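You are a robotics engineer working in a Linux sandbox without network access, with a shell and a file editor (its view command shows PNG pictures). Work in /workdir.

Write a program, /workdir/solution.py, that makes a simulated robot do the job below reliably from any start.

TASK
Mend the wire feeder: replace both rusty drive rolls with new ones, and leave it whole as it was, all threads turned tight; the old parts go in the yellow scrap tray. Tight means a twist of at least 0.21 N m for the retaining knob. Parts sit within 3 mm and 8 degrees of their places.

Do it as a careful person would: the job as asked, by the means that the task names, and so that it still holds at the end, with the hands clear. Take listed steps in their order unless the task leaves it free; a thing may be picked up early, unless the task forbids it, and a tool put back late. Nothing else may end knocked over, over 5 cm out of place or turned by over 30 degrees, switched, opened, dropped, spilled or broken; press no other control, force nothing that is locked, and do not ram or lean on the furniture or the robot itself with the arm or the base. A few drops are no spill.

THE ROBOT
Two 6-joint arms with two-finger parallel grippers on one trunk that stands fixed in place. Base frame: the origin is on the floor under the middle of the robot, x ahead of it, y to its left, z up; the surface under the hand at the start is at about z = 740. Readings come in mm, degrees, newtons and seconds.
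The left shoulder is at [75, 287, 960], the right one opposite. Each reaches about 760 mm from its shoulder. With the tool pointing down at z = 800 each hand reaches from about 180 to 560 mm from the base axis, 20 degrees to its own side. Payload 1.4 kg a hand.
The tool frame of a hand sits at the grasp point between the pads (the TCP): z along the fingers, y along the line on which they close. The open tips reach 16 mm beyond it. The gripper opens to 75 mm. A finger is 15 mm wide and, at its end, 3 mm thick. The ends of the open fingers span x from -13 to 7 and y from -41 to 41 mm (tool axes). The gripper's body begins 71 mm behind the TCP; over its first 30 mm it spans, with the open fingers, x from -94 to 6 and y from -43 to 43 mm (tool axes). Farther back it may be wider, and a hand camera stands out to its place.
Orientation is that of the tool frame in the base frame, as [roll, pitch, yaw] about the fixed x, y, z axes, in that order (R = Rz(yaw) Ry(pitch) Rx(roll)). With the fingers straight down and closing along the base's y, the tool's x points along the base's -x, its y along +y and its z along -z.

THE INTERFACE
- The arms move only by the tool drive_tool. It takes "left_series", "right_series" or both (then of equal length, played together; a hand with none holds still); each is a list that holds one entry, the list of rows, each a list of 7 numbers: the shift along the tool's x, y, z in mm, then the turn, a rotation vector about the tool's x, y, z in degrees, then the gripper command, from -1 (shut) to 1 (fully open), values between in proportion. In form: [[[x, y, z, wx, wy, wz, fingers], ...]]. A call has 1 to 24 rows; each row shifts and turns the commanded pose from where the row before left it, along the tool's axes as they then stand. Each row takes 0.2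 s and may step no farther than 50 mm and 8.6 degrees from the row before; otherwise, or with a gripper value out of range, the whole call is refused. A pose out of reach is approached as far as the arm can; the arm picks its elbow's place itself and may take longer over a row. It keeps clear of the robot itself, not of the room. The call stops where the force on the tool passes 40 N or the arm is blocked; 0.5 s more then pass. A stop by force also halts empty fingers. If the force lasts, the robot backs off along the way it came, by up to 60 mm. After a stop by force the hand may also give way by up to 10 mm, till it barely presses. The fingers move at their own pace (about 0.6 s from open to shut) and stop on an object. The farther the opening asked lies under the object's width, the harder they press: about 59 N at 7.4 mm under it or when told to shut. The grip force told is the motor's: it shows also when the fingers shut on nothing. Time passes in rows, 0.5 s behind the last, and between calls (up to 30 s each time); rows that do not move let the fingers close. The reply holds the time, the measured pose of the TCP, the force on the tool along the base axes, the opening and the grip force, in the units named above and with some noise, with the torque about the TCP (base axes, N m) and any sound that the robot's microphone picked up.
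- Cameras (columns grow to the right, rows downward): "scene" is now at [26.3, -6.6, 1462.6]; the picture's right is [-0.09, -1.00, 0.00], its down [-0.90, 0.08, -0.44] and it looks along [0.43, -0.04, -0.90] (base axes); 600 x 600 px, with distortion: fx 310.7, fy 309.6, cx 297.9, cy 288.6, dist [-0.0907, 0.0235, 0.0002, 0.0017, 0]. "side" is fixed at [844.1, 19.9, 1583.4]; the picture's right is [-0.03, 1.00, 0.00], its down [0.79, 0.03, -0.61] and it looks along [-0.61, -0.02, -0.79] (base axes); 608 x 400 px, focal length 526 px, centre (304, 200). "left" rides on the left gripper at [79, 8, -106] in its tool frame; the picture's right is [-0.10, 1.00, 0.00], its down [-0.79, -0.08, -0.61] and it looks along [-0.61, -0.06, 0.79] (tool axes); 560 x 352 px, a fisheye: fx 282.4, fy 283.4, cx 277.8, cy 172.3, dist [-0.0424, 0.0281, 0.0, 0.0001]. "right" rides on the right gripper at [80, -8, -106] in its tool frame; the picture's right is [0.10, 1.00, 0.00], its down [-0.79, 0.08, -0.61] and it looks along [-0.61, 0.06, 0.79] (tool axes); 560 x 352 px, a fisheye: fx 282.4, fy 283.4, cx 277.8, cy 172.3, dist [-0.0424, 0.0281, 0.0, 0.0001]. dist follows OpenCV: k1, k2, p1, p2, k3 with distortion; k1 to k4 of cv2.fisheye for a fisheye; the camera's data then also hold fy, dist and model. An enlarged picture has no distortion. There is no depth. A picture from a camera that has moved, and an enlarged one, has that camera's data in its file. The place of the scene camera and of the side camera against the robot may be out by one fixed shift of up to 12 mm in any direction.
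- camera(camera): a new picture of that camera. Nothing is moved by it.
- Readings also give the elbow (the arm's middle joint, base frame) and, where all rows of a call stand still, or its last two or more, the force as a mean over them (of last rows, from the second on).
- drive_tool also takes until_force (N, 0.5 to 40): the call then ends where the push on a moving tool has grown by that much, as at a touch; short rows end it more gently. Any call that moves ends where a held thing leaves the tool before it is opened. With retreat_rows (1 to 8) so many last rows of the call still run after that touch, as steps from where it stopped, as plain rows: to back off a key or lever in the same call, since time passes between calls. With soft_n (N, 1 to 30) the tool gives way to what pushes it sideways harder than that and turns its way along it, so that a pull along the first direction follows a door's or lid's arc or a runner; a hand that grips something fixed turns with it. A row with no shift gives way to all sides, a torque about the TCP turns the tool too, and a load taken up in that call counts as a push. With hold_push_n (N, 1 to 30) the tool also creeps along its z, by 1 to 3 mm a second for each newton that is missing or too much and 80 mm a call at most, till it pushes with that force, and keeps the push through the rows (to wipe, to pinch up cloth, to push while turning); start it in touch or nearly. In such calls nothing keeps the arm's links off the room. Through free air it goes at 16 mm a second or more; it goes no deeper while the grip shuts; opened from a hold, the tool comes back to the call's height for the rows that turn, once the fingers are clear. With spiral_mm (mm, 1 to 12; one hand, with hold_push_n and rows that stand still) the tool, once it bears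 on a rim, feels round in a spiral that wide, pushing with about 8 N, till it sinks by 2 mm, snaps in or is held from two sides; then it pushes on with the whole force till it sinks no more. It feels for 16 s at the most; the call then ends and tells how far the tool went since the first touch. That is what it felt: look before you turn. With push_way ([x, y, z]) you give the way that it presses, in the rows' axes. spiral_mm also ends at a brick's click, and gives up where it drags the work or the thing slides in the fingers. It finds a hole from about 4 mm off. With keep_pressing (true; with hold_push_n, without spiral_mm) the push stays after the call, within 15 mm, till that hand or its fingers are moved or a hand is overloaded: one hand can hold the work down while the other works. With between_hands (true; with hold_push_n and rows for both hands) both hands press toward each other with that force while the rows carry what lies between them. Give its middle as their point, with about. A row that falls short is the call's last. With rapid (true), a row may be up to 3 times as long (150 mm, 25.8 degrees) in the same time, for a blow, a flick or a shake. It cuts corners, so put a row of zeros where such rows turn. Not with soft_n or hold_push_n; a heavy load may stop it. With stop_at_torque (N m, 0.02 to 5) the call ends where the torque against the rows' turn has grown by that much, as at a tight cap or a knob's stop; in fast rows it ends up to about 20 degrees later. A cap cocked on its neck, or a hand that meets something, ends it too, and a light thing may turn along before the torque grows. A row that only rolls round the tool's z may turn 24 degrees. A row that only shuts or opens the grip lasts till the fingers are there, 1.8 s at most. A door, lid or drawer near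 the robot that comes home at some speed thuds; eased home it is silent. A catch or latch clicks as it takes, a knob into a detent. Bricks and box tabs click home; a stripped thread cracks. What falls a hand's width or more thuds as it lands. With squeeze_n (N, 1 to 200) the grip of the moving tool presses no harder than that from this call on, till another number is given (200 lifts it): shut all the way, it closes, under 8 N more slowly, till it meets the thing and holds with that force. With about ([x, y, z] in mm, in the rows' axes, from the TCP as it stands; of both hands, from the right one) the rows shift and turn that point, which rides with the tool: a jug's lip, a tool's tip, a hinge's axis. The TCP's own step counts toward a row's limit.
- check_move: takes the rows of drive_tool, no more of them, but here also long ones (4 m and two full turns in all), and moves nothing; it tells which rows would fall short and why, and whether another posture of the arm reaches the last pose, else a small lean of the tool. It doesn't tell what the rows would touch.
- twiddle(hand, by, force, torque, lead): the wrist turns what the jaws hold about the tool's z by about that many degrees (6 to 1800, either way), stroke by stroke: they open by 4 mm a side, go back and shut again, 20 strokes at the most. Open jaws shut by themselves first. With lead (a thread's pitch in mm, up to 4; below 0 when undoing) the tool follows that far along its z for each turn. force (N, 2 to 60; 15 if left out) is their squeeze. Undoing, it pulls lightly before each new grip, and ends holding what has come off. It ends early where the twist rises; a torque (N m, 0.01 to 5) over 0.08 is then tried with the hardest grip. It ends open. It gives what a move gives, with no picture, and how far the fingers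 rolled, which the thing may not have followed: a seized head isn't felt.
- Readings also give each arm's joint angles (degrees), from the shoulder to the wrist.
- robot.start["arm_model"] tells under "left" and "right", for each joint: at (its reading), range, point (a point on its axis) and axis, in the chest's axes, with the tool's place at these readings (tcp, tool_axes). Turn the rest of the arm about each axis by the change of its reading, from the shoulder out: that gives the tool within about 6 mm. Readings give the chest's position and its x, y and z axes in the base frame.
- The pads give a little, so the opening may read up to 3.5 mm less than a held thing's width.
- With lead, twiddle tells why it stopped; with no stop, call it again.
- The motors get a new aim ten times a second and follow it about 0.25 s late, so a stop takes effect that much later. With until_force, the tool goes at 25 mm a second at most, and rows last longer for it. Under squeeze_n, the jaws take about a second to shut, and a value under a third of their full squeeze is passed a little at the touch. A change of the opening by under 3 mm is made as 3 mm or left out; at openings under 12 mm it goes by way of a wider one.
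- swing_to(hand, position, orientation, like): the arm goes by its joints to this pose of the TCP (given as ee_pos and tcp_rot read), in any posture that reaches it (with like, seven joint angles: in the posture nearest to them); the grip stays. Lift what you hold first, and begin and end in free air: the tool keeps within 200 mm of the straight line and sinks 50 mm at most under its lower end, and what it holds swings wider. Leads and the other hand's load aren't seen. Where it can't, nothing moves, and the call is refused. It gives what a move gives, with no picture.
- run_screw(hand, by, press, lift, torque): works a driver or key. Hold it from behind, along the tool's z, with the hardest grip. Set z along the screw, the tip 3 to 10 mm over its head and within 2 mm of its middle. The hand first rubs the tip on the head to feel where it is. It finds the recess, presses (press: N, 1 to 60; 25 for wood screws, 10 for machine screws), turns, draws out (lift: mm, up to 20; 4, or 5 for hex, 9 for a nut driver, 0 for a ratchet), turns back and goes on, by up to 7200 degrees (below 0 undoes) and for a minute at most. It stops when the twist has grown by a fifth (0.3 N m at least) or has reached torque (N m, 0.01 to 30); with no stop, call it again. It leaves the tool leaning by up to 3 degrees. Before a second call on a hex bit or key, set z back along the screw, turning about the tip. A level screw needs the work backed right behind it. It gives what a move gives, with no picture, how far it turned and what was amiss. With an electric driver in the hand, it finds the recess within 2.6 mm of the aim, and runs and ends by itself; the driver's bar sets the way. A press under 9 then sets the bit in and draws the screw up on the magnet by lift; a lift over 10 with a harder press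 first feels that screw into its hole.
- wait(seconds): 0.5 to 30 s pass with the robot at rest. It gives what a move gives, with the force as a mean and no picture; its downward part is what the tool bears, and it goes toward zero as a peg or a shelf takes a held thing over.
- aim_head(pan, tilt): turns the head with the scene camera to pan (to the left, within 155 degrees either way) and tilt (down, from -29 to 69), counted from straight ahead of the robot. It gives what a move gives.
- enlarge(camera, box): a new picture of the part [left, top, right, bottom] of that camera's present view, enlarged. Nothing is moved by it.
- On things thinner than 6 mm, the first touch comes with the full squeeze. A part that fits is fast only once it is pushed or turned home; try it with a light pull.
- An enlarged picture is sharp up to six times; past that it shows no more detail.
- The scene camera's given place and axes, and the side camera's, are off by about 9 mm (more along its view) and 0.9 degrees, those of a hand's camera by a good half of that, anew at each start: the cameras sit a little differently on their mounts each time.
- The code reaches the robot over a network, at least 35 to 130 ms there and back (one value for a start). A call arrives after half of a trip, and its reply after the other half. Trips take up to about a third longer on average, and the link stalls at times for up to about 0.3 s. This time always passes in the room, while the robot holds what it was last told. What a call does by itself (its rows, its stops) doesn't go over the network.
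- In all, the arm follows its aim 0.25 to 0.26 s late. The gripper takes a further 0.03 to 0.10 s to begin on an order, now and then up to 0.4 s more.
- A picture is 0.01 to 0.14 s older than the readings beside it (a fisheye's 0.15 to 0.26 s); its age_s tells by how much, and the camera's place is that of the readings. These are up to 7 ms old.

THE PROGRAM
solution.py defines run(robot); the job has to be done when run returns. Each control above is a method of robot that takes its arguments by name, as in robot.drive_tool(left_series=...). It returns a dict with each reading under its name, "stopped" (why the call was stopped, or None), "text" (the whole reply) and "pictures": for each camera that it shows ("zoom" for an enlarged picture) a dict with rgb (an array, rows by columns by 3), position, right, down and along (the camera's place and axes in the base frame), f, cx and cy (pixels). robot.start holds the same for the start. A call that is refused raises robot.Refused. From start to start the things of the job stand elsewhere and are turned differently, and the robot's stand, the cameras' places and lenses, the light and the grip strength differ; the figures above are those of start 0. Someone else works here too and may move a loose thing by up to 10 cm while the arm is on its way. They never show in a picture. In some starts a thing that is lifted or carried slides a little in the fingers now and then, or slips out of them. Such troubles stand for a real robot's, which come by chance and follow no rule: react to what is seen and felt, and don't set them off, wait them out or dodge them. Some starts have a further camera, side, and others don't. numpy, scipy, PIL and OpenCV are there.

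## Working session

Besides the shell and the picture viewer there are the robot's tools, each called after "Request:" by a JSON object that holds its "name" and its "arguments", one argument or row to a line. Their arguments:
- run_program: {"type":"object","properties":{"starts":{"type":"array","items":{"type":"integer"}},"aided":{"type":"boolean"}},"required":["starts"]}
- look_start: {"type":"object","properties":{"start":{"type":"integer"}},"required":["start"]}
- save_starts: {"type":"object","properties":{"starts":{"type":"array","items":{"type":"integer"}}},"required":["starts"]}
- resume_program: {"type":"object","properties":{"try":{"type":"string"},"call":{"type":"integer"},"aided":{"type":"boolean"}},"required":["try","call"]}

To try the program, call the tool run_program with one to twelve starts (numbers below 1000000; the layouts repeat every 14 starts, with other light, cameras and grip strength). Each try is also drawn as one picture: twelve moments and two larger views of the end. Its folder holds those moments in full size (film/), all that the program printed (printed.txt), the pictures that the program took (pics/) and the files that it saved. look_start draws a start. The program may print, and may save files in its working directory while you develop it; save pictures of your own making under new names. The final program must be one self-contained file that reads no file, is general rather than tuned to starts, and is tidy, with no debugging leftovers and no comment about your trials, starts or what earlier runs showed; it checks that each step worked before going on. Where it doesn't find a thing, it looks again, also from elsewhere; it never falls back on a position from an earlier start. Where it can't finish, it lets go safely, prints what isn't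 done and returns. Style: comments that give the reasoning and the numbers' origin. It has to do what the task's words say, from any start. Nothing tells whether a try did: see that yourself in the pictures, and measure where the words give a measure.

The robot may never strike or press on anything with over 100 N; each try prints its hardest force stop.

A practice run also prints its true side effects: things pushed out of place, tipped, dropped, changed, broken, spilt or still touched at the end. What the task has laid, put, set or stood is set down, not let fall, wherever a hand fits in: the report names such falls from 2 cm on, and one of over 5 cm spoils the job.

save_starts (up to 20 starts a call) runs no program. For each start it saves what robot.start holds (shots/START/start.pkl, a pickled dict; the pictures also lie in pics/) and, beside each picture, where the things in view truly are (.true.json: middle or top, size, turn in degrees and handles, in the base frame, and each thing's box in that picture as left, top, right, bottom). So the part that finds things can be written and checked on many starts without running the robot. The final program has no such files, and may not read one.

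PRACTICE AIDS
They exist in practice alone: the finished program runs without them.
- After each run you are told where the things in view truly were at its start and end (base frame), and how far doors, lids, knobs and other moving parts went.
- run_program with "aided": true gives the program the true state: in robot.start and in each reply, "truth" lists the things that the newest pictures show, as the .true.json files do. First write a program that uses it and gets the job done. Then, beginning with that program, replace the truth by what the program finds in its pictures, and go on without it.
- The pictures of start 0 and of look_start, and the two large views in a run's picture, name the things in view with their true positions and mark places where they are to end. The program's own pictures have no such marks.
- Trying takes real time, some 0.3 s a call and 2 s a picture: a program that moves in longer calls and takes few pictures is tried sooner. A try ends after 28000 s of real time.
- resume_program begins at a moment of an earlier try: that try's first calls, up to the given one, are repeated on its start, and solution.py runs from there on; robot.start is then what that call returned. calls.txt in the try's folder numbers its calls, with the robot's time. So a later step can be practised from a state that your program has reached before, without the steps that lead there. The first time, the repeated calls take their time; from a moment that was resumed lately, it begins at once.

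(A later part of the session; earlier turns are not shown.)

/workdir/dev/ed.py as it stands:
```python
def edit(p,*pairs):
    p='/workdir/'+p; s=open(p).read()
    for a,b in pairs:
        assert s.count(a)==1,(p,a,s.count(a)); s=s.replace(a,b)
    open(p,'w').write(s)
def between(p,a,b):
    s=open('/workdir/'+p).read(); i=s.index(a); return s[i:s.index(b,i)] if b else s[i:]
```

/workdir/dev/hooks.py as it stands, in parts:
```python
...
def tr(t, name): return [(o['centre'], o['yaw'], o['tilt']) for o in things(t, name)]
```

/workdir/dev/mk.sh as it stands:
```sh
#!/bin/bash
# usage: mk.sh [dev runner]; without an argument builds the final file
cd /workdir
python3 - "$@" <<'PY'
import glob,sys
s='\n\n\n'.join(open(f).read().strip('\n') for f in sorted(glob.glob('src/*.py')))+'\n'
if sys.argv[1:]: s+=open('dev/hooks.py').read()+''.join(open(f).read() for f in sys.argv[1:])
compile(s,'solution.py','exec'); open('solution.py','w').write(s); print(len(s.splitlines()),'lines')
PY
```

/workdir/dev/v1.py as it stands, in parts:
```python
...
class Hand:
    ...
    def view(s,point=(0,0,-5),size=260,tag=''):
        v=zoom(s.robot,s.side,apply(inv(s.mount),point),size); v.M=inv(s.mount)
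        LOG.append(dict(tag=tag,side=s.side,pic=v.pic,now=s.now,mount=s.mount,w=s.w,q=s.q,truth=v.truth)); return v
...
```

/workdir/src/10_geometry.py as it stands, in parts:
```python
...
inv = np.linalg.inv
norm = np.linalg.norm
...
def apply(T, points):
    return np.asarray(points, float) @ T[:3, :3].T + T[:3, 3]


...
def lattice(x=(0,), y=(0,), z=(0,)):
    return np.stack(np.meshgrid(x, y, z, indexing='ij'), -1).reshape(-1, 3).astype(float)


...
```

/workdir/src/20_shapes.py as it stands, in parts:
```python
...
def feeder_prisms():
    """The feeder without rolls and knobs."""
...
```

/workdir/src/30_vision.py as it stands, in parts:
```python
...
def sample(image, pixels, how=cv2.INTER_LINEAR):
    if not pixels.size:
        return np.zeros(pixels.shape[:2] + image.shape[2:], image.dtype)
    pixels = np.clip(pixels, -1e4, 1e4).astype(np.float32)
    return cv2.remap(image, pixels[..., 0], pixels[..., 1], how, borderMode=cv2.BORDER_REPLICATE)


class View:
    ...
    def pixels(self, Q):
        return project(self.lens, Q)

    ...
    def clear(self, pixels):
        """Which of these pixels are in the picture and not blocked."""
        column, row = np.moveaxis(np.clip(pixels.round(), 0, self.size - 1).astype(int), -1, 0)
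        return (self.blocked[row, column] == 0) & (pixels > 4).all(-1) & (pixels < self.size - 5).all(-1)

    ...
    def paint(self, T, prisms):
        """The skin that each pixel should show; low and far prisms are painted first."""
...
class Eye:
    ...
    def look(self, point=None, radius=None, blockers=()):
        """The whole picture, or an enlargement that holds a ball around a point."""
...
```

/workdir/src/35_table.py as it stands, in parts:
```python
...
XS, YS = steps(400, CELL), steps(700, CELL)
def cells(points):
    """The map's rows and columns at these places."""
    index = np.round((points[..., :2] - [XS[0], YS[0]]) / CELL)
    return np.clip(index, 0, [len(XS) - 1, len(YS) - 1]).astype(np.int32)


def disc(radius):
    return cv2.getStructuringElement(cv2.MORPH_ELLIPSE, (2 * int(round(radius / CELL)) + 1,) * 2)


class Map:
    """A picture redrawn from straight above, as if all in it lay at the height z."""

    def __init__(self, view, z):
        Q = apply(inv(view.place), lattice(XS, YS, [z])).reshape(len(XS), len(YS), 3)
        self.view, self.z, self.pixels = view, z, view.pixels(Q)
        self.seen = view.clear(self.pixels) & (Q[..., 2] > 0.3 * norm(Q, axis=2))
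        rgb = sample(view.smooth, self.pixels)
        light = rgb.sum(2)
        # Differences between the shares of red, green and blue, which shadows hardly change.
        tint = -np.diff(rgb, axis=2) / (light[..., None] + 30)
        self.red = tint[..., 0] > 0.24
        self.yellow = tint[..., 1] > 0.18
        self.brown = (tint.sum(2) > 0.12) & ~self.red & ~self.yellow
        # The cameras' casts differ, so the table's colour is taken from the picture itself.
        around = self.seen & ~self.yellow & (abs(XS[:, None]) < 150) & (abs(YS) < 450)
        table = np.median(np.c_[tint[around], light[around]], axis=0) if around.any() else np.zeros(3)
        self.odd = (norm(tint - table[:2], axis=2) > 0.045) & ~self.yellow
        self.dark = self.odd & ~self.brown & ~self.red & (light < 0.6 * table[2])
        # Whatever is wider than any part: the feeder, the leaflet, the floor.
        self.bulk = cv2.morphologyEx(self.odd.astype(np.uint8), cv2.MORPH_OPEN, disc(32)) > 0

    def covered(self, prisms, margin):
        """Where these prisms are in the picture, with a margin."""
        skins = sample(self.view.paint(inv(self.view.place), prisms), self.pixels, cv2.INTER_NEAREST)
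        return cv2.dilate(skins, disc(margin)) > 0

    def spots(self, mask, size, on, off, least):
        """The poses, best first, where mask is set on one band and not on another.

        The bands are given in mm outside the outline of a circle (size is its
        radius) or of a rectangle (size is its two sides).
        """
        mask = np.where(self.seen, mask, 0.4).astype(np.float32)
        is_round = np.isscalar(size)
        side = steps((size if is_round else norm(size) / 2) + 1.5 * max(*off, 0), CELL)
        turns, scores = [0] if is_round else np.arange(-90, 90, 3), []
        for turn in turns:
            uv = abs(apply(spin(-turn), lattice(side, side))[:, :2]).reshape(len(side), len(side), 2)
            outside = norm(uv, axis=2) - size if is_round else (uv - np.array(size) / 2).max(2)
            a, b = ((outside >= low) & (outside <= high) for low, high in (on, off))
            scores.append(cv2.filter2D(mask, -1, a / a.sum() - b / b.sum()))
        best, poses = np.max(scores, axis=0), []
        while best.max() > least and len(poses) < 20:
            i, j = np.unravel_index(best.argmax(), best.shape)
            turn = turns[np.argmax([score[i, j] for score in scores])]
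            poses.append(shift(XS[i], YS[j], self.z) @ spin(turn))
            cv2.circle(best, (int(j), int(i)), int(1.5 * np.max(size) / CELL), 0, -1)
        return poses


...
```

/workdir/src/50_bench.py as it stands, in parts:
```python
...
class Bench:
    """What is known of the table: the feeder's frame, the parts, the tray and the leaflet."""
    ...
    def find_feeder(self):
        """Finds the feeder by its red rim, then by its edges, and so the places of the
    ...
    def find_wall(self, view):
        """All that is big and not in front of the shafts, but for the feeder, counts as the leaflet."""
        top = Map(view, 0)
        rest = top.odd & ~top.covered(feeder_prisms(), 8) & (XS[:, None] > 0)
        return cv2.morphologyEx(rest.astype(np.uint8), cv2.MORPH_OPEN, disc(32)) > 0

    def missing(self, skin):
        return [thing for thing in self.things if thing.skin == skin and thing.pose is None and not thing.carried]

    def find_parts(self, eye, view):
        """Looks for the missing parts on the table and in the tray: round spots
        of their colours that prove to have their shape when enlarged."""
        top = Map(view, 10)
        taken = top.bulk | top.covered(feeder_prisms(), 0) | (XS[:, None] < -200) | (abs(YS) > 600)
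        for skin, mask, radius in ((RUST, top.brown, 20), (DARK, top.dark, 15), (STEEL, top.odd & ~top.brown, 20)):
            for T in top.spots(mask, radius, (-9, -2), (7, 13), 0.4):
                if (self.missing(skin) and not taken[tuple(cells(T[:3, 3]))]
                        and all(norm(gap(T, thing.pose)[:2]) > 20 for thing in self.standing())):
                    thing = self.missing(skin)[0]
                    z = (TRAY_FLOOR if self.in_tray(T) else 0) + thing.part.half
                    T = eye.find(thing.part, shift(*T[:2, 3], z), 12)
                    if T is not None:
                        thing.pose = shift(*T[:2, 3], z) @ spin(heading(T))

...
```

View /workdir/pics/v.png

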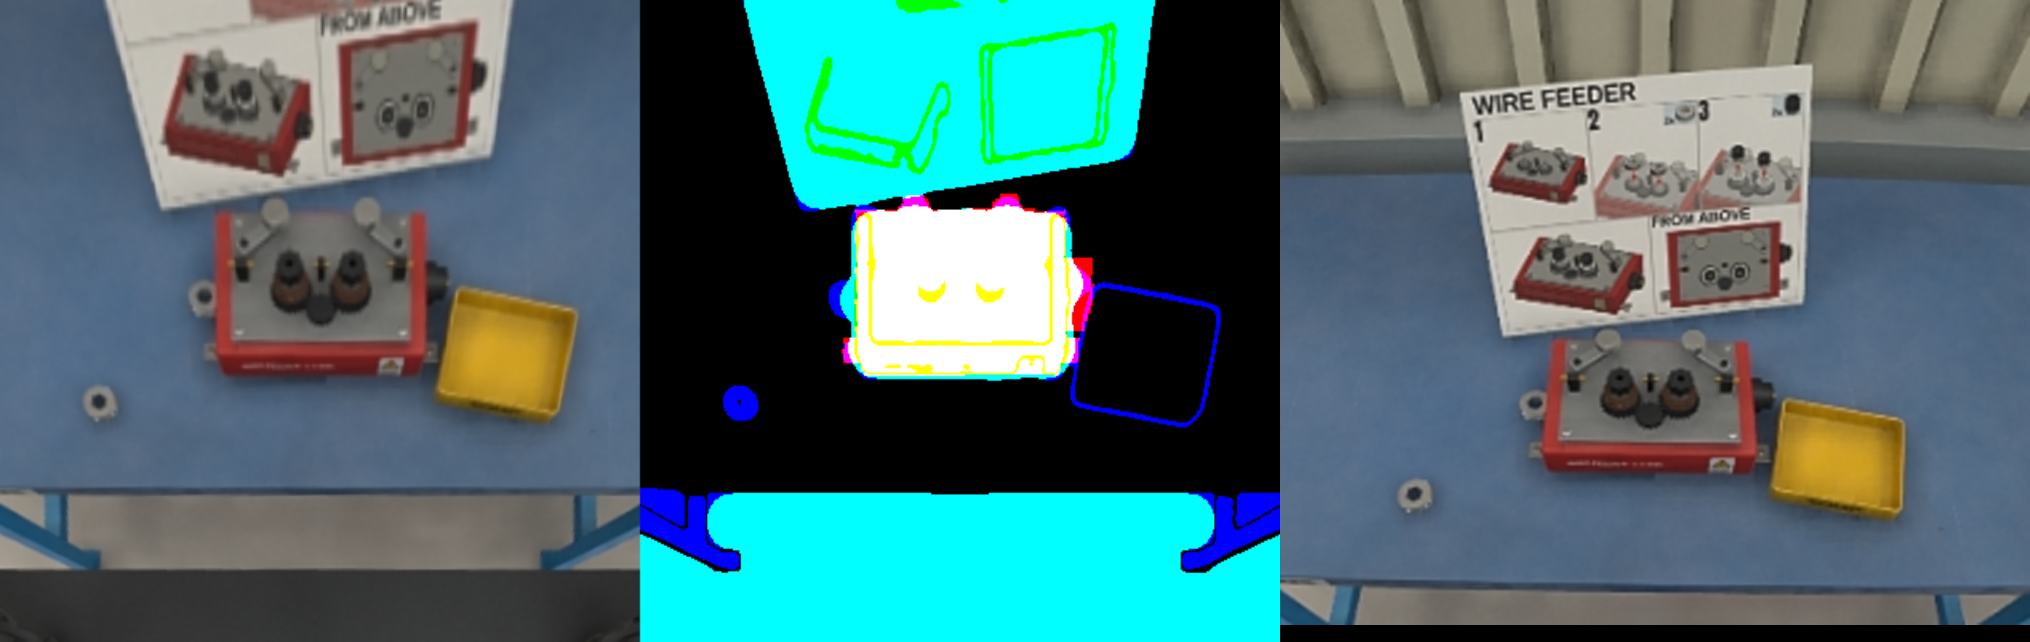

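```bash
cd /workdir && python3 - <<'EOF'
import sys; sys.path.insert(0,'dev')
from ed import *
edit('src/35_table.py',
('''    """A picture redrawn from straight above, as if all in it lay at the height z."""

    def __init__(self, view, z):''','''    """A picture redrawn from straight above, as if all in it lay at the height z.
    What lies behind the prisms counts as not seen."""

    def __init__(self, view, z, prisms=()):'''),
('''        self.view, self.z, self.pixels = view, z, view.pixels(Q)
        self.seen = view.clear(self.pixels) & (Q[..., 2] > 0.3 * norm(Q, axis=2))
        rgb = sample(view.smooth, self.pixels)
''','''        self.z, pixels = z, view.pixels(Q)
        hidden = cv2.dilate(sample(view.paint(inv(view.place), prisms), pixels, cv2.INTER_NEAREST), disc(4)) > 0
        self.seen = view.clear(pixels) & (Q[..., 2] > 0.3 * norm(Q, axis=2)) & ~hidden
        rgb = sample(view.smooth, pixels)
'''),
('''        # Whatever is wider than any part: the feeder, the leaflet, the floor.
        self.bulk = cv2.morphologyEx(self.odd.astype(np.uint8), cv2.MORPH_OPEN, disc(32)) > 0
''','''        # Whatever is wider than any part: the leaflet, the floor.
        self.bulk = cv2.morphologyEx(np.uint8(self.odd & ~hidden), cv2.MORPH_OPEN, disc(32)) > 0
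'''),
(between('src/35_table.py','    def covered','    def spots'),''))
edit('src/50_bench.py',
(between('src/50_bench.py','        top = Map(view, 0)\n','    def missing'),'''        return Map(view, 0, feeder_prisms()).bulk & (XS[:, None] > 0)

'''),
('''        top = Map(view, 10)
        taken = top.bulk | top.covered(feeder_prisms(), 0) | (XS[:, None] < -200) | (abs(YS) > 600)
''','''        top = Map(view, 10, feeder_prisms())
        taken = top.bulk | (XS[:, None] < -200) | (abs(YS) > 600)
'''))
EOF
cd dev && cat > t29.py <<'EOF'
from lib2 import *
ims=[]
for f in sorted(glob.glob('/workdir/runs/012_start*'))+sorted(glob.glob('/workdir/runs/020_start*')):
    C=[]
    with open(f+'/calls.pkl','rb') as h:
        while len(C)<12:
            try: n,kw,r=pickle.load(h)
            except EOFError: break
            for p in r['pictures'].values(): p['rgb']=cv2.imdecode(np.frombuffer(p['rgb'],np.uint8),1)
            C.append((n,kw,r))
    i=[k for k,c in enumerate(C) if c[0]=='camera'][0]
    class R1:
        start=C[0][2]; aim_head=lambda **k:0; camera=lambda **k:C[i][2]; enlarge=lambda **k:C[i+1][2]
    B=Bench(R1); B.find_feeder(); v=B.head.look()
    top=Map(v,10,feeder_prisms()); taken = top.bulk | (XS[:, None] < -200) | (abs(YS) > 600)
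    sp=[(inv(B.base)@T)[:2,3].round() for T in top.spots(top.odd&~top.brown,20,(-9,-2),(7,13),.4) if not taken[tuple(cells(T[:3,3]))]]
    print(f[-11:],[tuple(map(int,s)) for s in sp],[tuple(map(int,t[0][:2])) for t in tr(C[0][2],'drive roll')])
    rgb=sample(v.rgb,Map.__init__ and v.pixels(apply(inv(v.place), lattice(XS, YS, [0])).reshape(len(XS), len(YS), 3)))[...,::-1].copy()
    rgb[B.find_wall(v)]//=3
    ims.append(cv2.resize(rgb[::-1,::-1][:300,100:600],None,fx=.7,fy=.7))
cv2.imwrite('../pics/v.png',np.vstack([np.hstack(ims[i:i+4]) for i in range(0,len(ims)//4*4,4)]))
EOF
python3 t29.py
```

```text
012_start28 [(296, -10), (322, 216)] [(317, 221), (286, -4)]
012_start29 [(335, 318), (505, 186)] [(338, 324), (504, 192)]
012_start30 [(393, 264), (528, 138)] [(524, 145), (393, 276)]
012_start31 [(451, 256), (338, 17)] [(454, 254), (343, 14)]
012_start32 [(543, 390), (520, 278)] [(525, 265), (550, 382)]
012_start33 [(323, 260), (511, 362)] [(500, 369), (313, 266)]
012_start34 [(305, 76), (528, 457)] [(323, 57), (548, 437)]
012_start35 [(232, 111), (239, 227)] [(239, 115), (244, 234)]
012_start36 [(224, 89), (409, 159)] [(414, 156), (228, 92)]
012_start37 [(242, 392), (379, 283)] [(387, 270), (251, 384)]
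012_start38 [(271, 352), (443, 350)] [(450, 338), (279, 345)]
012_start39 [(336, 171), (425, 118)] [(427, 115), (337, 167)]
020_start44 [(374, 276), (509, 148)] [(524, 145), (393, 276)]
020_start46 [(544, 360), (517, 246)] [(525, 265), (550, 382)]
020_start47 [(316, 259), (502, 362)] [(500, 369), (313, 266)]
020_start48 [(340, 64), (563, 447)] [(323, 57), (548, 437)]
020_start49 [(234, 124), (242, 242)] [(239, 115), (244, 234)]
020_start50 [(217, 99), (405, 168)] [(414, 156), (228, 92)]
020_start52 [(276, 355), (448, 348)] [(450, 338), (279, 345)]
020_start53 [(330, 159), (419, 107)] [(427, 115), (337, 167)]
```

View /workdir/pics/v.png

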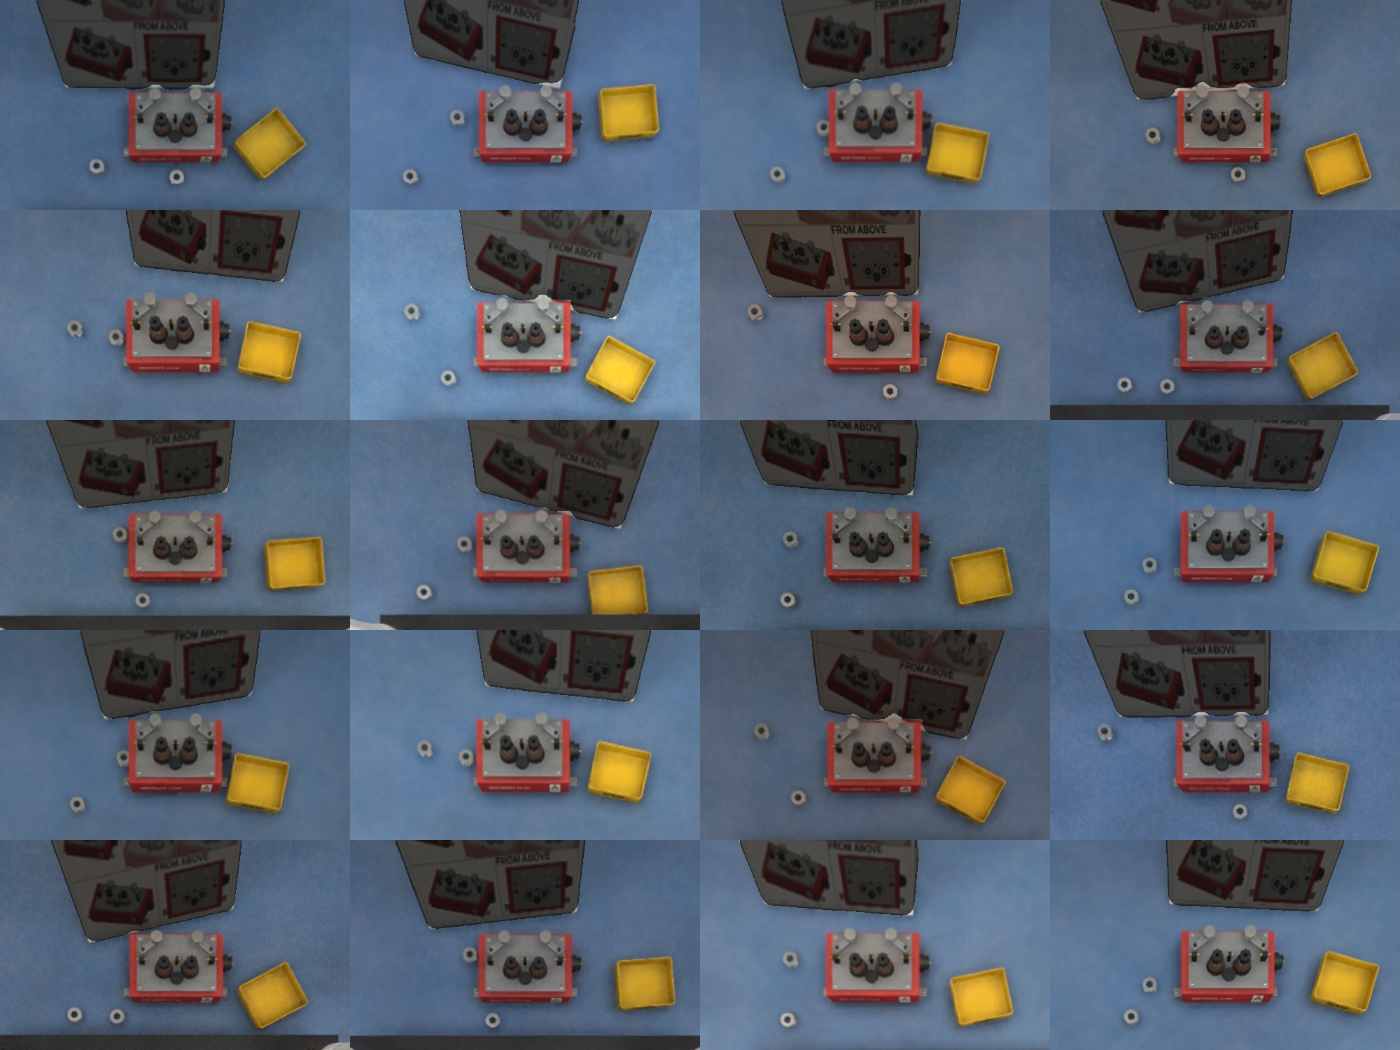

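```bash
cd /workdir && dev/mk.sh dev/hooks2.py dev/main.py && cat > dev/sum.sh <<'EOF'
#!/bin/bash
# sum.sh NNN: setbacks and final truth of each try of a batch
cd /workdir/runs
for d in $1_start*; do echo "## $d: $(tail -1 $d/printed.txt | cut -c1-150)"; grep -e 'SETBACK' -e '=====' $d/log.txt | grep -B1 SETBACK | grep -v '^--' | cut -c1-${2:-210}; done
EOF
chmod +x dev/sum.sh
```

```text
1729 lines
```

Request:
{"name": "run_program", "arguments": {
  "starts": [54,55,56,57,58,59,60,61,62,63,64,65],
  "aided": true
}}

```text
start 54: the program ran to its end; ended at 613 s after 386 calls; force stops 0; side effects: none; picture: runs/023_start54/film.png
truly, at the start (base frame, mm): drive roll middle [363.0, 211.0, 746.0], turned 42.0 degrees; drive roll middle [492.0, 155.0, 746.0], turned -58.0 degrees; retaining knob middle [445.0, 34.0, 835.0], turned -90.0 degrees; retaining knob middle [445.0, -34.0, 835.0], turned -90.0 degrees; rusty drive roll middle [445.0, 34.0, 817.0], turned -90.0 degrees; rusty drive roll middle [445.0, -34.0, 817.0], turned -90.0 degrees; feeder scrap top [424.0, -306.0, 744.0], turned -65.0 degrees; yellow scrap tray middle [424.0, -306.0, 755.0], turned -65.0 degrees
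truly, at the end (base frame, mm): drive roll middle [445.0, 34.0, 817.0], turned 30.0 degrees; drive roll middle [445.0, -34.0, 817.0], turned -150.0 degrees; retaining knob middle [445.0, 34.0, 835.0], turned -93.0 degrees; retaining knob middle [445.0, -34.0, 835.0], turned -92.0 degrees; rusty drive roll middle [433.0, -334.0, 750.0], turned -96.0 degrees; rusty drive roll middle [408.0, -278.0, 750.0], turned -96.0 degrees; feeder scrap top [424.0, -306.0, 744.0], turned -65.0 degrees; yellow scrap tray middle [424.0, -306.0, 755.0], turned -65.0 degrees
Both rolls are replaced and both knobs are tight.

start 55: the program ran to its end; ended at 623 s after 366 calls; force stops 0; side effects: none; picture: runs/023_start55/film.png
truly, at the start (base frame, mm): drive roll middle [474.0, 139.0, 746.0], turned -17.0 degrees; drive roll middle [320.0, 47.0, 746.0], turned -105.0 degrees; retaining knob middle [445.0, -66.0, 835.0], turned -90.0 degrees; retaining knob middle [445.0, -134.0, 835.0], turned -90.0 degrees; rusty drive roll middle [445.0, -66.0, 817.0], turned -90.0 degrees; rusty drive roll middle [445.0, -134.0, 817.0], turned -90.0 degrees; feeder scrap top [434.0, -425.0, 744.0], turned -58.0 degrees; yellow scrap tray middle [434.0, -425.0, 755.0], turned -58.0 degrees; wire feeder leaflet middle [705.0, -98.0, 873.0], turned -96.0 degrees
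truly, at the end (base frame, mm): drive roll middle [445.0, -66.0, 817.0], turned -30.0 degrees; drive roll middle [445.0, -134.0, 817.0], turned -150.0 degrees; retaining knob middle [445.0, -66.0, 835.0], turned -93.0 degrees; retaining knob middle [445.0, -134.0, 835.0], turned -93.0 degrees; rusty drive roll middle [452.0, -448.0, 750.0], turned -87.0 degrees; rusty drive roll middle [420.0, -397.0, 750.0], turned -147.0 degrees; feeder scrap top [434.0, -425.0, 744.0], turned -58.0 degrees; yellow scrap tray middle [434.0, -425.0, 755.0], turned -58.0 degrees
Both rolls are replaced and both knobs are tight.

start 56: the program ran to its end; ended at 634 s after 373 calls; force stops 0; side effects: none; picture: runs/023_start56/film.png
truly, at the start (base frame, mm): drive roll middle [317.0, 221.0, 746.0], turned 124.0 degrees; drive roll middle [286.0, -4.0, 746.0], turned -72.0 degrees; retaining knob middle [395.0, 34.0, 835.0], turned -90.0 degrees; retaining knob middle [395.0, -34.0, 835.0], turned -90.0 degrees; rusty drive roll middle [395.0, 34.0, 817.0], turned -90.0 degrees; rusty drive roll middle [395.0, -34.0, 817.0], turned -90.0 degrees; feeder scrap top [374.0, -261.0, 744.0], turned -51.0 degrees; yellow scrap tray middle [374.0, -261.0, 755.0], turned -51.0 degrees
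truly, at the end (base frame, mm): drive roll middle [395.0, 34.0, 817.0], turned 90.0 degrees; drive roll middle [395.0, -34.0, 817.0], turned -150.0 degrees; retaining knob middle [395.0, 34.0, 835.0], turned -93.0 degrees; retaining knob middle [395.0, -34.0, 835.0], turned -93.0 degrees; rusty drive roll middle [387.0, -286.0, 750.0], turned -81.0 degrees; rusty drive roll middle [350.0, -239.0, 750.0], turned -141.0 degrees; feeder scrap top [374.0, -261.0, 744.0], turned -51.0 degrees; yellow scrap tray middle [374.0, -261.0, 755.0], turned -51.0 degrees
Both rolls are replaced and both knobs are tight.

start 57: the program ran to its end; ended at 625 s after 391 calls; force stops 0; side effects: none; picture: runs/023_start57/film.png
truly, at the start (base frame, mm): drive roll middle [338.0, 324.0, 746.0], turned 126.0 degrees; drive roll middle [504.0, 192.0, 746.0], turned -140.0 degrees; retaining knob middle [445.0, 34.0, 835.0], turned -90.0 degrees; retaining knob middle [445.0, -34.0, 835.0], turned -90.0 degrees; rusty drive roll middle [445.0, 34.0, 817.0], turned -90.0 degrees; rusty drive roll middle [445.0, -34.0, 817.0], turned -90.0 degrees; feeder scrap top [510.0, -286.0, 744.0], turned -85.0 degrees; yellow scrap tray middle [510.0, -286.0, 755.0], turned -85.0 degrees
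truly, at the end (base frame, mm): drive roll middle [445.0, 34.0, 817.0], turned 90.0 degrees; drive roll middle [445.0, -34.0, 817.0], turned 150.0 degrees; retaining knob middle [445.0, 34.0, 835.0], turned -108.0 degrees; retaining knob middle [445.0, -34.0, 835.0], turned -109.0 degrees; rusty drive roll middle [514.0, -313.0, 750.0], turned -177.0 degrees; rusty drive roll middle [510.0, -255.0, 750.0], turned -117.0 degrees; feeder scrap top [510.0, -286.0, 744.0], turned -85.0 degrees
Both rolls are replaced and both knobs are tight.

start 58: the program ran to its end; ended at 659 s after 427 calls; force stops 0; side effects: none; picture: runs/023_start58/film.png
truly, at the start (base frame, mm): drive roll middle [524.0, 145.0, 746.0], turned -157.0 degrees; drive roll middle [393.0, 276.0, 746.0], turned 56.0 degrees; retaining knob middle [495.0, 34.0, 835.0], turned -90.0 degrees; retaining knob middle [495.0, -34.0, 835.0], turned -90.0 degrees; rusty drive roll middle [495.0, 34.0, 817.0], turned -90.0 degrees; rusty drive roll middle [495.0, -34.0, 817.0], turned -90.0 degrees; feeder scrap top [446.0, -227.0, 744.0], turned -101.0 degrees; yellow scrap tray middle [446.0, -227.0, 755.0], turned -101.0 degrees
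truly, at the end (base frame, mm): drive roll middle [495.0, -34.0, 817.0], turned -90.0 degrees; drive roll middle [495.0, 34.0, 817.0], turned 33.0 degrees; retaining knob middle [495.0, 34.0, 835.0], turned -112.0 degrees; retaining knob middle [535.0, -58.0, 810.0], turned -38.0 degrees; rusty drive roll middle [460.0, -200.0, 750.0], turned -72.0 degrees; rusty drive roll middle [445.0, -257.0, 750.0], turned -132.0 degrees; feeder scrap top [446.0, -227.0, 744.0], turned -101.0 degrees
Setback in fitting the right knob: the knob is not in the right hand.
Setback in tightening the right knob: the knob is not where it was.
Setback in tightening the right knob: the knob is not where it was.
Setback in tightening the right knob: the knob is not where it was.
Not done: tightening the right knob.

start 59: the program ran to its end; ended at 627 s after 386 calls; force stops 0; side effects: none; picture: runs/023_start59/film.png
truly, at the start (base frame, mm): drive roll middle [454.0, 254.0, 746.0], turned -27.0 degrees; drive roll middle [343.0, 14.0, 746.0], turned 109.0 degrees; retaining knob middle [445.0, 84.0, 835.0], turned -90.0 degrees; retaining knob middle [445.0, 16.0, 835.0], turned -90.0 degrees; rusty drive roll middle [445.0, 84.0, 817.0], turned -90.0 degrees; rusty drive roll middle [445.0, 16.0, 817.0], turned -90.0 degrees; feeder scrap top [364.0, -262.0, 744.0], turned -72.0 degrees; yellow scrap tray middle [364.0, -262.0, 755.0], turned -72.0 degrees
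truly, at the end (base frame, mm): drive roll middle [445.0, 84.0, 817.0], turned -30.0 degrees; drive roll middle [445.0, 16.0, 817.0], turned -30.0 degrees; retaining knob middle [445.0, 84.0, 835.0], turned 115.0 degrees; retaining knob middle [445.0, 16.0, 835.0], turned -111.0 degrees; rusty drive roll middle [378.0, -289.0, 750.0], turned -162.0 degrees; rusty drive roll middle [360.0, -233.0, 750.0], turned -102.0 degrees; feeder scrap top [364.0, -263.0, 744.0], turned -72.0 degrees; yellow scrap tray middle [364.0, -263.0, 755.0], turned -72.0 degrees
Both rolls are replaced and both knobs are tight.

start 60: the program ran to its end; ended at 645 s after 416 calls; force stops 0; side effects: none; picture: runs/023_start60/film.png
truly, at the start (base frame, mm): drive roll middle [525.0, 265.0, 746.0], turned 154.0 degrees; drive roll middle [550.0, 382.0, 746.0], turned -79.0 degrees; retaining knob middle [495.0, 134.0, 835.0], turned -90.0 degrees; retaining knob middle [495.0, 66.0, 835.0], turned -90.0 degrees; rusty drive roll middle [495.0, 134.0, 817.0], turned -90.0 degrees; rusty drive roll middle [495.0, 66.0, 817.0], turned -90.0 degrees; feeder scrap top [476.0, -163.0, 744.0], turned -102.0 degrees; yellow scrap tray middle [476.0, -163.0, 755.0], turned -102.0 degrees
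truly, at the end (base frame, mm): drive roll middle [495.0, 66.0, 817.0], turned 90.0 degrees; drive roll middle [495.0, 134.0, 817.0], turned -90.0 degrees; retaining knob middle [495.0, 134.0, 835.0], turned -94.0 degrees; retaining knob middle [495.0, 66.0, 835.0], turned -46.0 degrees; rusty drive roll middle [472.0, -129.0, 750.0], turned -132.0 degrees; rusty drive roll middle [479.0, -190.0, 750.0], turned -132.0 degrees; feeder scrap top [477.0, -163.0, 744.0], turned -102.0 degrees
Both rolls are replaced and both knobs are tight.

start 61: the program ran to its end; ended at 598 s after 380 calls; force stops 0; side effects: none; picture: runs/023_start61/film.png
truly, at the start (base frame, mm): drive roll middle [500.0, 369.0, 746.0], turned -92.0 degrees; drive roll middle [313.0, 266.0, 746.0], turned 85.0 degrees; retaining knob middle [395.0, 84.0, 835.0], turned -90.0 degrees; retaining knob middle [395.0, 16.0, 835.0], turned -90.0 degrees; rusty drive roll middle [395.0, 84.0, 817.0], turned -90.0 degrees; rusty drive roll middle [395.0, 16.0, 817.0], turned -90.0 degrees; feeder scrap top [329.0, -214.0, 744.0], turned -119.0 degrees; yellow scrap tray middle [329.0, -214.0, 755.0], turned -119.0 degrees; wire feeder leaflet middle [619.0, -22.0, 873.0], turned -102.0 degrees
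truly, at the end (base frame, mm): drive roll middle [395.0, 84.0, 817.0], turned -150.0 degrees; drive roll middle [395.0, 16.0, 817.0], turned 150.0 degrees; retaining knob middle [395.0, 84.0, 835.0], turned -93.0 degrees; retaining knob middle [395.0, 16.0, 835.0], turned -87.0 degrees; rusty drive roll middle [345.0, -187.0, 750.0], turned -147.0 degrees; rusty drive roll middle [318.0, -241.0, 750.0], turned -147.0 degrees; feeder scrap top [329.0, -214.0, 744.0], turned -118.0 degrees; yellow scrap tray middle [329.0, -214.0, 755.0], turned -118.0 degrees
Setback in fitting the right new roll: the new roll is not where it was.
Both rolls are replaced and both knobs are tight.

start 62: the program ran to its end; ended at 588 s after 376 calls; force stops 0; side effects: none; picture: runs/023_start62/film.png
truly, at the start (base frame, mm): drive roll middle [323.0, 57.0, 746.0], turned 125.0 degrees; drive roll middle [548.0, 437.0, 746.0], turned 79.0 degrees; retaining knob middle [445.0, 134.0, 835.0], turned -90.0 degrees; retaining knob middle [445.0, 66.0, 835.0], turned -90.0 degrees; rusty drive roll middle [445.0, 134.0, 817.0], turned -90.0 degrees; rusty drive roll middle [445.0, 66.0, 817.0], turned -90.0 degrees; feeder scrap top [397.0, -158.0, 744.0], turned -103.0 degrees; yellow scrap tray middle [397.0, -158.0, 755.0], turned -103.0 degrees; wire feeder leaflet middle [695.0, 190.0, 873.0], turned -89.0 degrees
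truly, at the end (base frame, mm): drive roll middle [445.0, 66.0, 817.0], turned 90.0 degrees; drive roll middle [445.0, 134.0, 817.0], turned 30.0 degrees; retaining knob middle [445.0, 134.0, 835.0], turned -93.0 degrees; retaining knob middle [445.0, 66.0, 835.0], turned -94.0 degrees; rusty drive roll middle [409.0, -130.0, 750.0], turned -132.0 degrees; rusty drive roll middle [397.0, -188.0, 750.0], turned -132.0 degrees; feeder scrap top [397.0, -158.0, 744.0], turned -103.0 degrees
Both rolls are replaced and both knobs are tight.

start 63: the program ran to its end; ended at 651 s after 416 calls; force stops 0; side effects: none; picture: runs/023_start63/film.png
truly, at the start (base frame, mm): drive roll middle [239.0, 115.0, 746.0], turned 164.0 degrees; drive roll middle [244.0, 234.0, 746.0], turned 37.0 degrees; retaining knob middle [345.0, -16.0, 835.0], turned -90.0 degrees; retaining knob middle [345.0, -84.0, 835.0], turned -90.0 degrees; rusty drive roll middle [345.0, -16.0, 817.0], turned -90.0 degrees; rusty drive roll middle [345.0, -84.0, 817.0], turned -90.0 degrees; feeder scrap top [292.0, -318.0, 744.0], turned -62.0 degrees; yellow scrap tray middle [292.0, -318.0, 755.0], turned -62.0 degrees; wire feeder leaflet middle [593.0, 13.0, 873.0], turned -77.0 degrees
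truly, at the end (base frame, mm): drive roll middle [345.0, -84.0, 817.0], turned 150.0 degrees; drive roll middle [345.0, -16.0, 817.0], turned 30.0 degrees; retaining knob middle [345.0, -16.0, 835.0], turned -93.0 degrees; retaining knob middle [345.0, -84.0, 835.0], turned -96.0 degrees; rusty drive roll middle [309.0, -351.0, 750.0], turned -154.0 degrees; rusty drive roll middle [282.0, -293.0, 750.0], turned -153.0 degrees; feeder scrap top [292.0, -318.0, 744.0], turned -62.0 degrees; yellow scrap tray middle [292.0, -318.0, 755.0], turned -62.0 degrees
Both rolls are replaced and both knobs are tight.

start 64: the program ran to its end; ended at 654 s after 393 calls; force stops 0; side effects: none; picture: runs/023_start64/film.png
truly, at the start (base frame, mm): drive roll middle [414.0, 156.0, 746.0], turned -131.0 degrees; drive roll middle [228.0, 92.0, 746.0], turned -58.0 degrees; retaining knob middle [345.0, 34.0, 835.0], turned -90.0 degrees; retaining knob middle [345.0, -34.0, 835.0], turned -90.0 degrees; rusty drive roll middle [345.0, 34.0, 817.0], turned -90.0 degrees; rusty drive roll middle [345.0, -34.0, 817.0], turned -90.0 degrees; feeder scrap top [327.0, -331.0, 744.0], turned -86.0 degrees; yellow scrap tray middle [327.0, -331.0, 755.0], turned -86.0 degrees; wire feeder leaflet middle [612.0, 74.0, 873.0], turned -83.0 degrees
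truly, at the end (base frame, mm): drive roll middle [345.0, 34.0, 817.0], turned 90.0 degrees; drive roll middle [345.0, -34.0, 817.0], turned -90.0 degrees; retaining knob middle [345.0, 34.0, 835.0], turned -111.0 degrees; retaining knob middle [345.0, -34.0, 835.0], turned -93.0 degrees; rusty drive roll middle [335.0, -363.0, 750.0], turned -174.0 degrees; rusty drive roll middle [327.0, -304.0, 750.0], turned -114.0 degrees; feeder scrap top [327.0, -331.0, 744.0], turned -86.0 degrees; yellow scrap tray middle [327.0, -331.0, 755.0], turned -86.0 degrees
Both rolls are replaced and both knobs are tight.

start 65: the program ran to its end; ended at 633 s after 397 calls; force stops 0; side effects: none; picture: runs/023_start65/film.png
truly, at the start (base frame, mm): drive roll middle [387.0, 270.0, 746.0], turned 171.0 degrees; drive roll middle [251.0, 384.0, 746.0], turned 38.0 degrees; retaining knob middle [345.0, 134.0, 835.0], turned -90.0 degrees; retaining knob middle [345.0, 66.0, 835.0], turned -90.0 degrees; rusty drive roll middle [345.0, 134.0, 817.0], turned -90.0 degrees; rusty drive roll middle [345.0, 66.0, 817.0], turned -90.0 degrees; feeder scrap top [246.0, -158.0, 744.0], turned -83.0 degrees; yellow scrap tray middle [246.0, -158.0, 755.0], turned -83.0 degrees; wire feeder leaflet middle [582.0, 7.0, 873.0], turned -105.0 degrees
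truly, at the end (base frame, mm): drive roll middle [345.0, 66.0, 817.0], turned 90.0 degrees; drive roll middle [345.0, 134.0, 817.0], turned 30.0 degrees; retaining knob middle [345.0, 134.0, 835.0], turned -93.0 degrees; retaining knob middle [345.0, 66.0, 835.0], turned -91.0 degrees; rusty drive roll middle [245.0, -125.0, 750.0], turned -114.0 degrees; rusty drive roll middle [256.0, -190.0, 750.0], turned -114.0 degrees; feeder scrap top [246.0, -158.0, 744.0], turned -83.0 degrees; yellow scrap tray middle [246.0, -158.0, 755.0], turned -83.0 degrees
Both rolls are replaced and both knobs are tight.
```

```bash
cd /workdir && for r in 59 60 57 58; do echo "#### $r"; grep -v ' settle True' runs/023_start$r/log.txt | awk '/===== .*fitting the (left|right) knob/{print; f=1} f&&/__init__/{print} f&&/LINED/{print} f&&/ play /{a[n++]=$0} f&&/find knob near \[ *0\./{for(i=n-5;i<n;i++)print a[i]; print; n=0}' | sed -e 's/lag\[[^]]*\]//' | cut -c1-200 | uniq; done
```

```text
#### 59
===== [201] fitting the left knob
[201 361s]  __init__ knob left m4 sweep90 from [-37.8  75.1  81.5] yaw-22 t10 to [ -4.   35.7 106.8] yaw-22 t10
LINED retaining knob [445.0, 84.0, 846.0] y-90.0 t0; retaining knob [413.0, -21.0, 810.0] y-135.0 t0
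[286 489s] l play 1 rapid [ -5.9  37.3 106.8] yaw-37 t9  F[-0.9  0.6  1.7] Tz0.04 w26.3 held [-2.5 34.8 95. ] h-59.7 l0.6
[287 490s] l play 1 rapid [ -4.2  39.2 107.1] yaw-52 t9  F[-1.6  0.4  1.4] Tz0.03 w26.3 held [-1.6 35.9 95.3] h-74.8 l0.7
[288 491s] l play 1 rapid [ -3.2  39.4 106.6] yaw-67 t9  F[-3.9  1.5  1.5] Tz0.07 w26.3 held [-1.6 35.6 94.8] h-89.9 l0.8
[289 491s] l play 1 rapid [ -1.4  39.9 106.9] yaw-81 t9  F[-2.  -0.4  2.4] Tz0.26 w26.3 held [-0.7 35.8 95.1] h-103.4 l0.6
[290 492s] l play 1 rapid [ -1.   40.  106.7] yaw-89 t9  F[-3.   0.3  1.1] Tz0.53 w26.3 held [-0.9 35.8 94.9] h-111.2 l0.6
[295 496s] l find knob near [ 0. 34. 95.] -> [ 0.1 33.4 95.7] h-110.6 l0.8 [('s', 0.71)]
===== [295] fitting the right knob
[295 496s]  __init__ knob left m4 sweep90 from [-37.1 -73.1  81.5] yaw23 t10 to [ -4.  -32.3 106.8] yaw-22 t10
LINED retaining knob [445.0, 84.0, 835.0] y115.0 t0; retaining knob [445.0, 16.0, 844.0] y-90.0 t0
[373 610s] l play 1 rapid [ -0.9 -32.3 106.6] yaw-97 t10  F[-0.5  0.9 -1.4] Tz-0.02 w26.3 held [ -1.5 -36.6  94.9] h-120.0 l0.3
[374 610s] l play 1 rapid [  0.6 -31.7 106.5] yaw-112 t10  F[-2.7 -0.2  1.9] Tz0.05 w26.3 held [ -1.  -35.7  94.7] h-134.8 l0.2
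[375 613s] l play 9 rapid [ -2.3 -38.3 107.8] yaw67 t10  F[-0.3  1.5  0.9] Tz-0.03 w39.5 held [ -0.6 -34.3  96. ] h45.0 l0.4
[376 615s] l play 2 rapid [ -3.  -37.5 107.5] yaw54 t10  F[-2.1 -0.7  0.8] Tz0.26 w26.3 held [ -0.5 -34.   95.7] h32.0 l0.2
[377 616s] l play 1 rapid [ -3.8 -37.9 108.3] yaw46 t10  F[ 0.3 -1.4  2.7] Tz0.63 w26.3 held [ -0.8 -34.9  96.5] h23.7 l0.4
[382 619s] l find knob near [  0. -34.  95.] -> [  0.2 -34.   94.5] h24.2 l0.3 [('s', 0.8)]
#### 60
===== [236] fitting the left knob
[236 394s]  __init__ knob left m4 sweep90 from [-38.8  73.2  81.5] yaw-22 t10 to [ -4.   35.7 106.8] yaw-22 t10
LINED retaining knob [495.0, 134.0, 842.0] y-90.0 t0; retaining knob [461.0, 27.0, 810.0] y-90.0 t0
[319 510s] l play 1 rapid [  0.5  39.8 107.4] yaw-97 t10  F[0.4 0.3 0.9] Tz0.1 w26.4 held [-0.  35.6 95.6] h-119.5 l0.2
[320 510s] l play 1 rapid [  1.9  39.6 107.1] yaw-111 t10  F[ 2.  -1.3  1.3] Tz0.36 w26.4 held [ 0.4 35.6 95.3] h-133.3 l0.4
[321 513s] l play 9 rapid [ -1.7  29.7 106. ] yaw68 t10  F[-3.2  1.   0.1] Tz0.01 w39.6 held [-0.1 33.8 94.2] h45.1 l0.2
[322 514s] l play 2 rapid [ -2.   29.5 106.9] yaw65 t10  F[ 0.3 -0.5  1.5] Tz0.32 w26.7 held [-0.2 33.5 95.1] h42.8 l0.1
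[323 515s] l play 1 rapid [ -2.4  29.7 106.9] yaw60 t10  F[-0.2 -1.1  1.5] Tz0.54 w26.7 held [-0.3 33.5 95.1] h37.9 l0.1
[328 519s] l find knob near [ 0. 34. 95.] -> [-0.1 34.  95. ] h41.3 l0.4 [('s', 0.8)]
===== [328] fitting the right knob
[328 519s]  __init__ knob left m4 sweep90 from [-38.4 -74.5  81.5] yaw23 t10 to [ -4.  -32.3 106.8] yaw-22 t10
LINED retaining knob [495.0, 134.0, 835.0] y-94.0 t0; retaining knob [495.0, 66.0, 847.0] y-45.0 t0
[403 628s] l play 1 rapid [ -1.1 -33.4 106.7] yaw-97 t11  F[-3.3  1.5 -0.1] Tz0.06 w26.4 held [ -1.7 -37.8  95. ] h-120.0 l0.7
[404 629s] l play 1 rapid [ -0.1 -32.3 107.5] yaw-111 t11  F[-0.2 -2.9 -0.7] Tz0.36 w26.4 held [ -1.7 -36.4  95.8] h-133.2 l0.6
[405 631s] l play 9 rapid [  0.2 -38.6 107.6] yaw68 t10  F[ 1.2  0.  -0.4] Tz0.0 w39.6 held [  1.9 -34.6  95.8] h45.2 l0.5
[406 632s] l play 2 rapid [ -2.  -38.2 107.5] yaw65 t10  F[ 2.2 -2.5  2.7] Tz0.41 w26.7 held [ -0.1 -34.3  95.7] h42.8 l0.1
[407 633s] l play 1 rapid [ -2.9 -38.9 106.9] yaw63 t10  F[-0.7 -0.4  1.5] Tz0.47 w26.7 held [ -0.9 -35.   95.1] h40.8 l0.2
[412 637s] l find knob near [  0. -34.  95.] -> [ -0.2 -34.   95.1] h43.7 l0.4 [('s', 0.82)]
#### 57
===== [208] fitting the left knob
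[208 362s]  __init__ knob left m4 sweep90 from [-37.6  74.1  81.5] yaw-23 t10 to [ -4.   35.7 106.8] yaw-22 t10
LINED retaining knob [443.0, 35.0, 845.0] y-90.0 t0; retaining knob [411.0, -73.0, 810.0] y180.0 t0
[290 478s] l play 1 rapid [  0.6  37.6 106.5] yaw-97 t10  F[-3.3  1.4  0.2] Tz0.06 w26.5 held [ 0.  33.3 94.8] h-119.9 l0.3
[291 479s] l play 1 rapid [  1.9  37.7 106.5] yaw-112 t10  F[-2.3  0.3  0.3] Tz0.01 w26.5 held [ 0.3 33.6 94.7] h-134.8 l0.3
[292 481s] l play 9 rapid [ -1.5  30.8 106.6] yaw67 t10  F[-3.   0.6  0. ] Tz0.0 w38.5 held [ 0.2 34.8 94.8] h45.0 l0.0
[293 482s] l play 2 rapid [ -2.6  30.1 107.3] yaw54 t10  F[ 2.5 -2.2  2.1] Tz0.31 w26.5 held [-0.1 33.6 95.5] h31.3 l0.1
[294 483s] l play 1 rapid [ -3.4  30.5 107. ] yaw48 t10  F[-0.2 -1.2  1. ] Tz0.56 w26.5 held [-0.5 33.7 95.2] h25.7 l0.1
[299 487s] l find knob near [ 0. 34. 95.] -> [ 0.2 34.  94.7] h27.2 l0.3 [('s', 0.86)]
===== [299] fitting the right knob
[299 487s]  __init__ knob right m4 sweep90 from [-38.7 -73.8  81.5] yaw23 t10 to [ -4.  -35.7 106.8] yaw22 t10
LINED retaining knob [445.0, 34.0, 835.0] y-108.0 t0; retaining knob [445.0, -34.0, 844.0] y-89.0 t0
[377 605s] r play 1 rapid [ -2.9 -31.2 106.1] yaw-52 t10  F[ 2.3  2.9 -0.5] Tz0.08 w26.5 held [ -0.2 -34.7  94.4] h-74.4 l0.5
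[378 606s] r play 1 rapid [ -2.  -30.3 105.7] yaw-67 t10  F[ 0.2  1.  -0.1] Tz0.03 w26.5 held [ -0.3 -34.4  94. ] h-89.3 l0.5
[379 609s] r play 9 rapid [  2.8 -36.6 109. ] yaw113 t10  F[ 0.5 -0.2 -1.3] Tz0.0 w39.3 held [  1.2 -32.6  97.2] h90.4 l0.4
[380 610s] r play 2 rapid [  1.4 -39.5 108.5] yaw99 t10  F[1.8 0.6 2.1] Tz0.29 w26.5 held [  0.7 -35.3  96.7] h76.8 l0.1
[381 611s] r play 1 rapid [  0.3 -38.6 108.3] yaw92 t10  F[3.5 0.  2.3] Tz0.58 w26.5 held [  0.1 -34.3  96.5] h69.9 l0.3
[386 615s] r find knob near [  0. -34.  95.] -> [  0.4 -33.2  95.8] h71.3 l0.9 [('s', 0.69)]
#### 58
===== [261] fitting the left knob
[261 412s]  __init__ knob left m4 sweep45 from [-39.2  73.9  81.8] yaw-23 t20 to [ -5.1  36.1 107.1] yaw-22 t20
LINED retaining knob [496.0, 34.0, 846.0] y-90.0 t0; retaining knob [462.0, -72.0, 810.0] y-135.0 t0
[351 544s] l play 1 rapid [ -3.2  39.3 105. ] yaw-52 t20  F[-2.   2.3  0.3] Tz0.07 w26.4 held [ 0.2 35.  92.9] h-74.5 l0.3
[352 545s] l play 1 rapid [ -1.6  40.  104.5] yaw-67 t20  F[-3.8  2.6 -0.9] Tz0.02 w26.4 held [ 0.6 35.  92.4] h-89.9 l0.4
[353 546s] l play 5 rapid [ -6.   32.7 105.7] yaw22 t20  F[-1.7  1.4 -0.1] Tz-0.03 w39.3 held [-0.9 34.8 93.6] h-0.1 l0.1
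[354 548s] l play 2 rapid [ -5.   34.7 106.4] yaw9 t20  F[ 0.4 -0.5  0. ] Tz0.22 w26.4 held [ 0.4 35.5 94.4] h-13.0 l0.4
[355 549s] l play 1 rapid [ -4.9  35.  106.5] yaw-0 t20  F[ 2.  -2.8  1. ] Tz0.63 w26.4 held [ 0.7 34.9 94.4] h-22.9 l0.3
[360 553s] l find knob near [ 0. 34. 95.] -> [-0.5 34.  95.4] h-22.4 l0.3 [('s', 0.89)]
===== [360] fitting the right knob
[360 553s]  __init__ knob right m4 sweep45 from [-38.7 -73.2  81.7] yaw23 t15 to [ -4.6 -35.9 107. ] yaw22 t15
LINED retaining knob [495.0, 34.0, 835.0] y-112.0 t0; retaining knob [496.0, -34.0, 847.0] y-90.0 t1
[397 606s]  __init__ knob right m4 sweep45 from [ -4.6 -35.9 114.2] yaw22 t15 to [ -4.6 -35.9 114.2] yaw22 t15

[385 590s] r play 9 rapid [ -1.7 -32.2 115. ] yaw-22 t17  F[-2.2 -2.4  1.1] Tz0.05 w26.4 held [  3.  -34.  103.3] h-44.9 l1.1
[388 594s] r play 5 rapid [ -0.5 -37.6 116.4] yaw67 t16  F[-3.  -1.9  0.1] Tz-0.03 w39.3 held [  1.4 -33.1 104.5] h44.6 l0.3
[389 596s] r play 5 rapid [ -2.4 -30.3 118.3] yaw-22 t16  F[0.1 1.2 0.2] Tz0.06 w19.4 held [  2.4 -32.1 106.4] h-44.9 l1.0
[401 615s] r find knob near [  0. -34. 102.] -> None [('s', 0.16)]
[406 622s]  __init__ knob right m4 sweep45 from [ -4.6 -35.9 114.2] yaw22 t15 to [ -4.6 -35.9 114.2] yaw22 t15

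[410 632s] r find knob near [  0. -34. 102.] -> None [('s', 0.16)]
[415 638s]  __init__ knob right m4 sweep45 from [ -4.6 -35.9 114.2] yaw22 t15 to [ -4.6 -35.9 114.2] yaw22 t15

[419 648s] r find knob near [  0. -34. 102.] -> None [('s', 0.16)]
```

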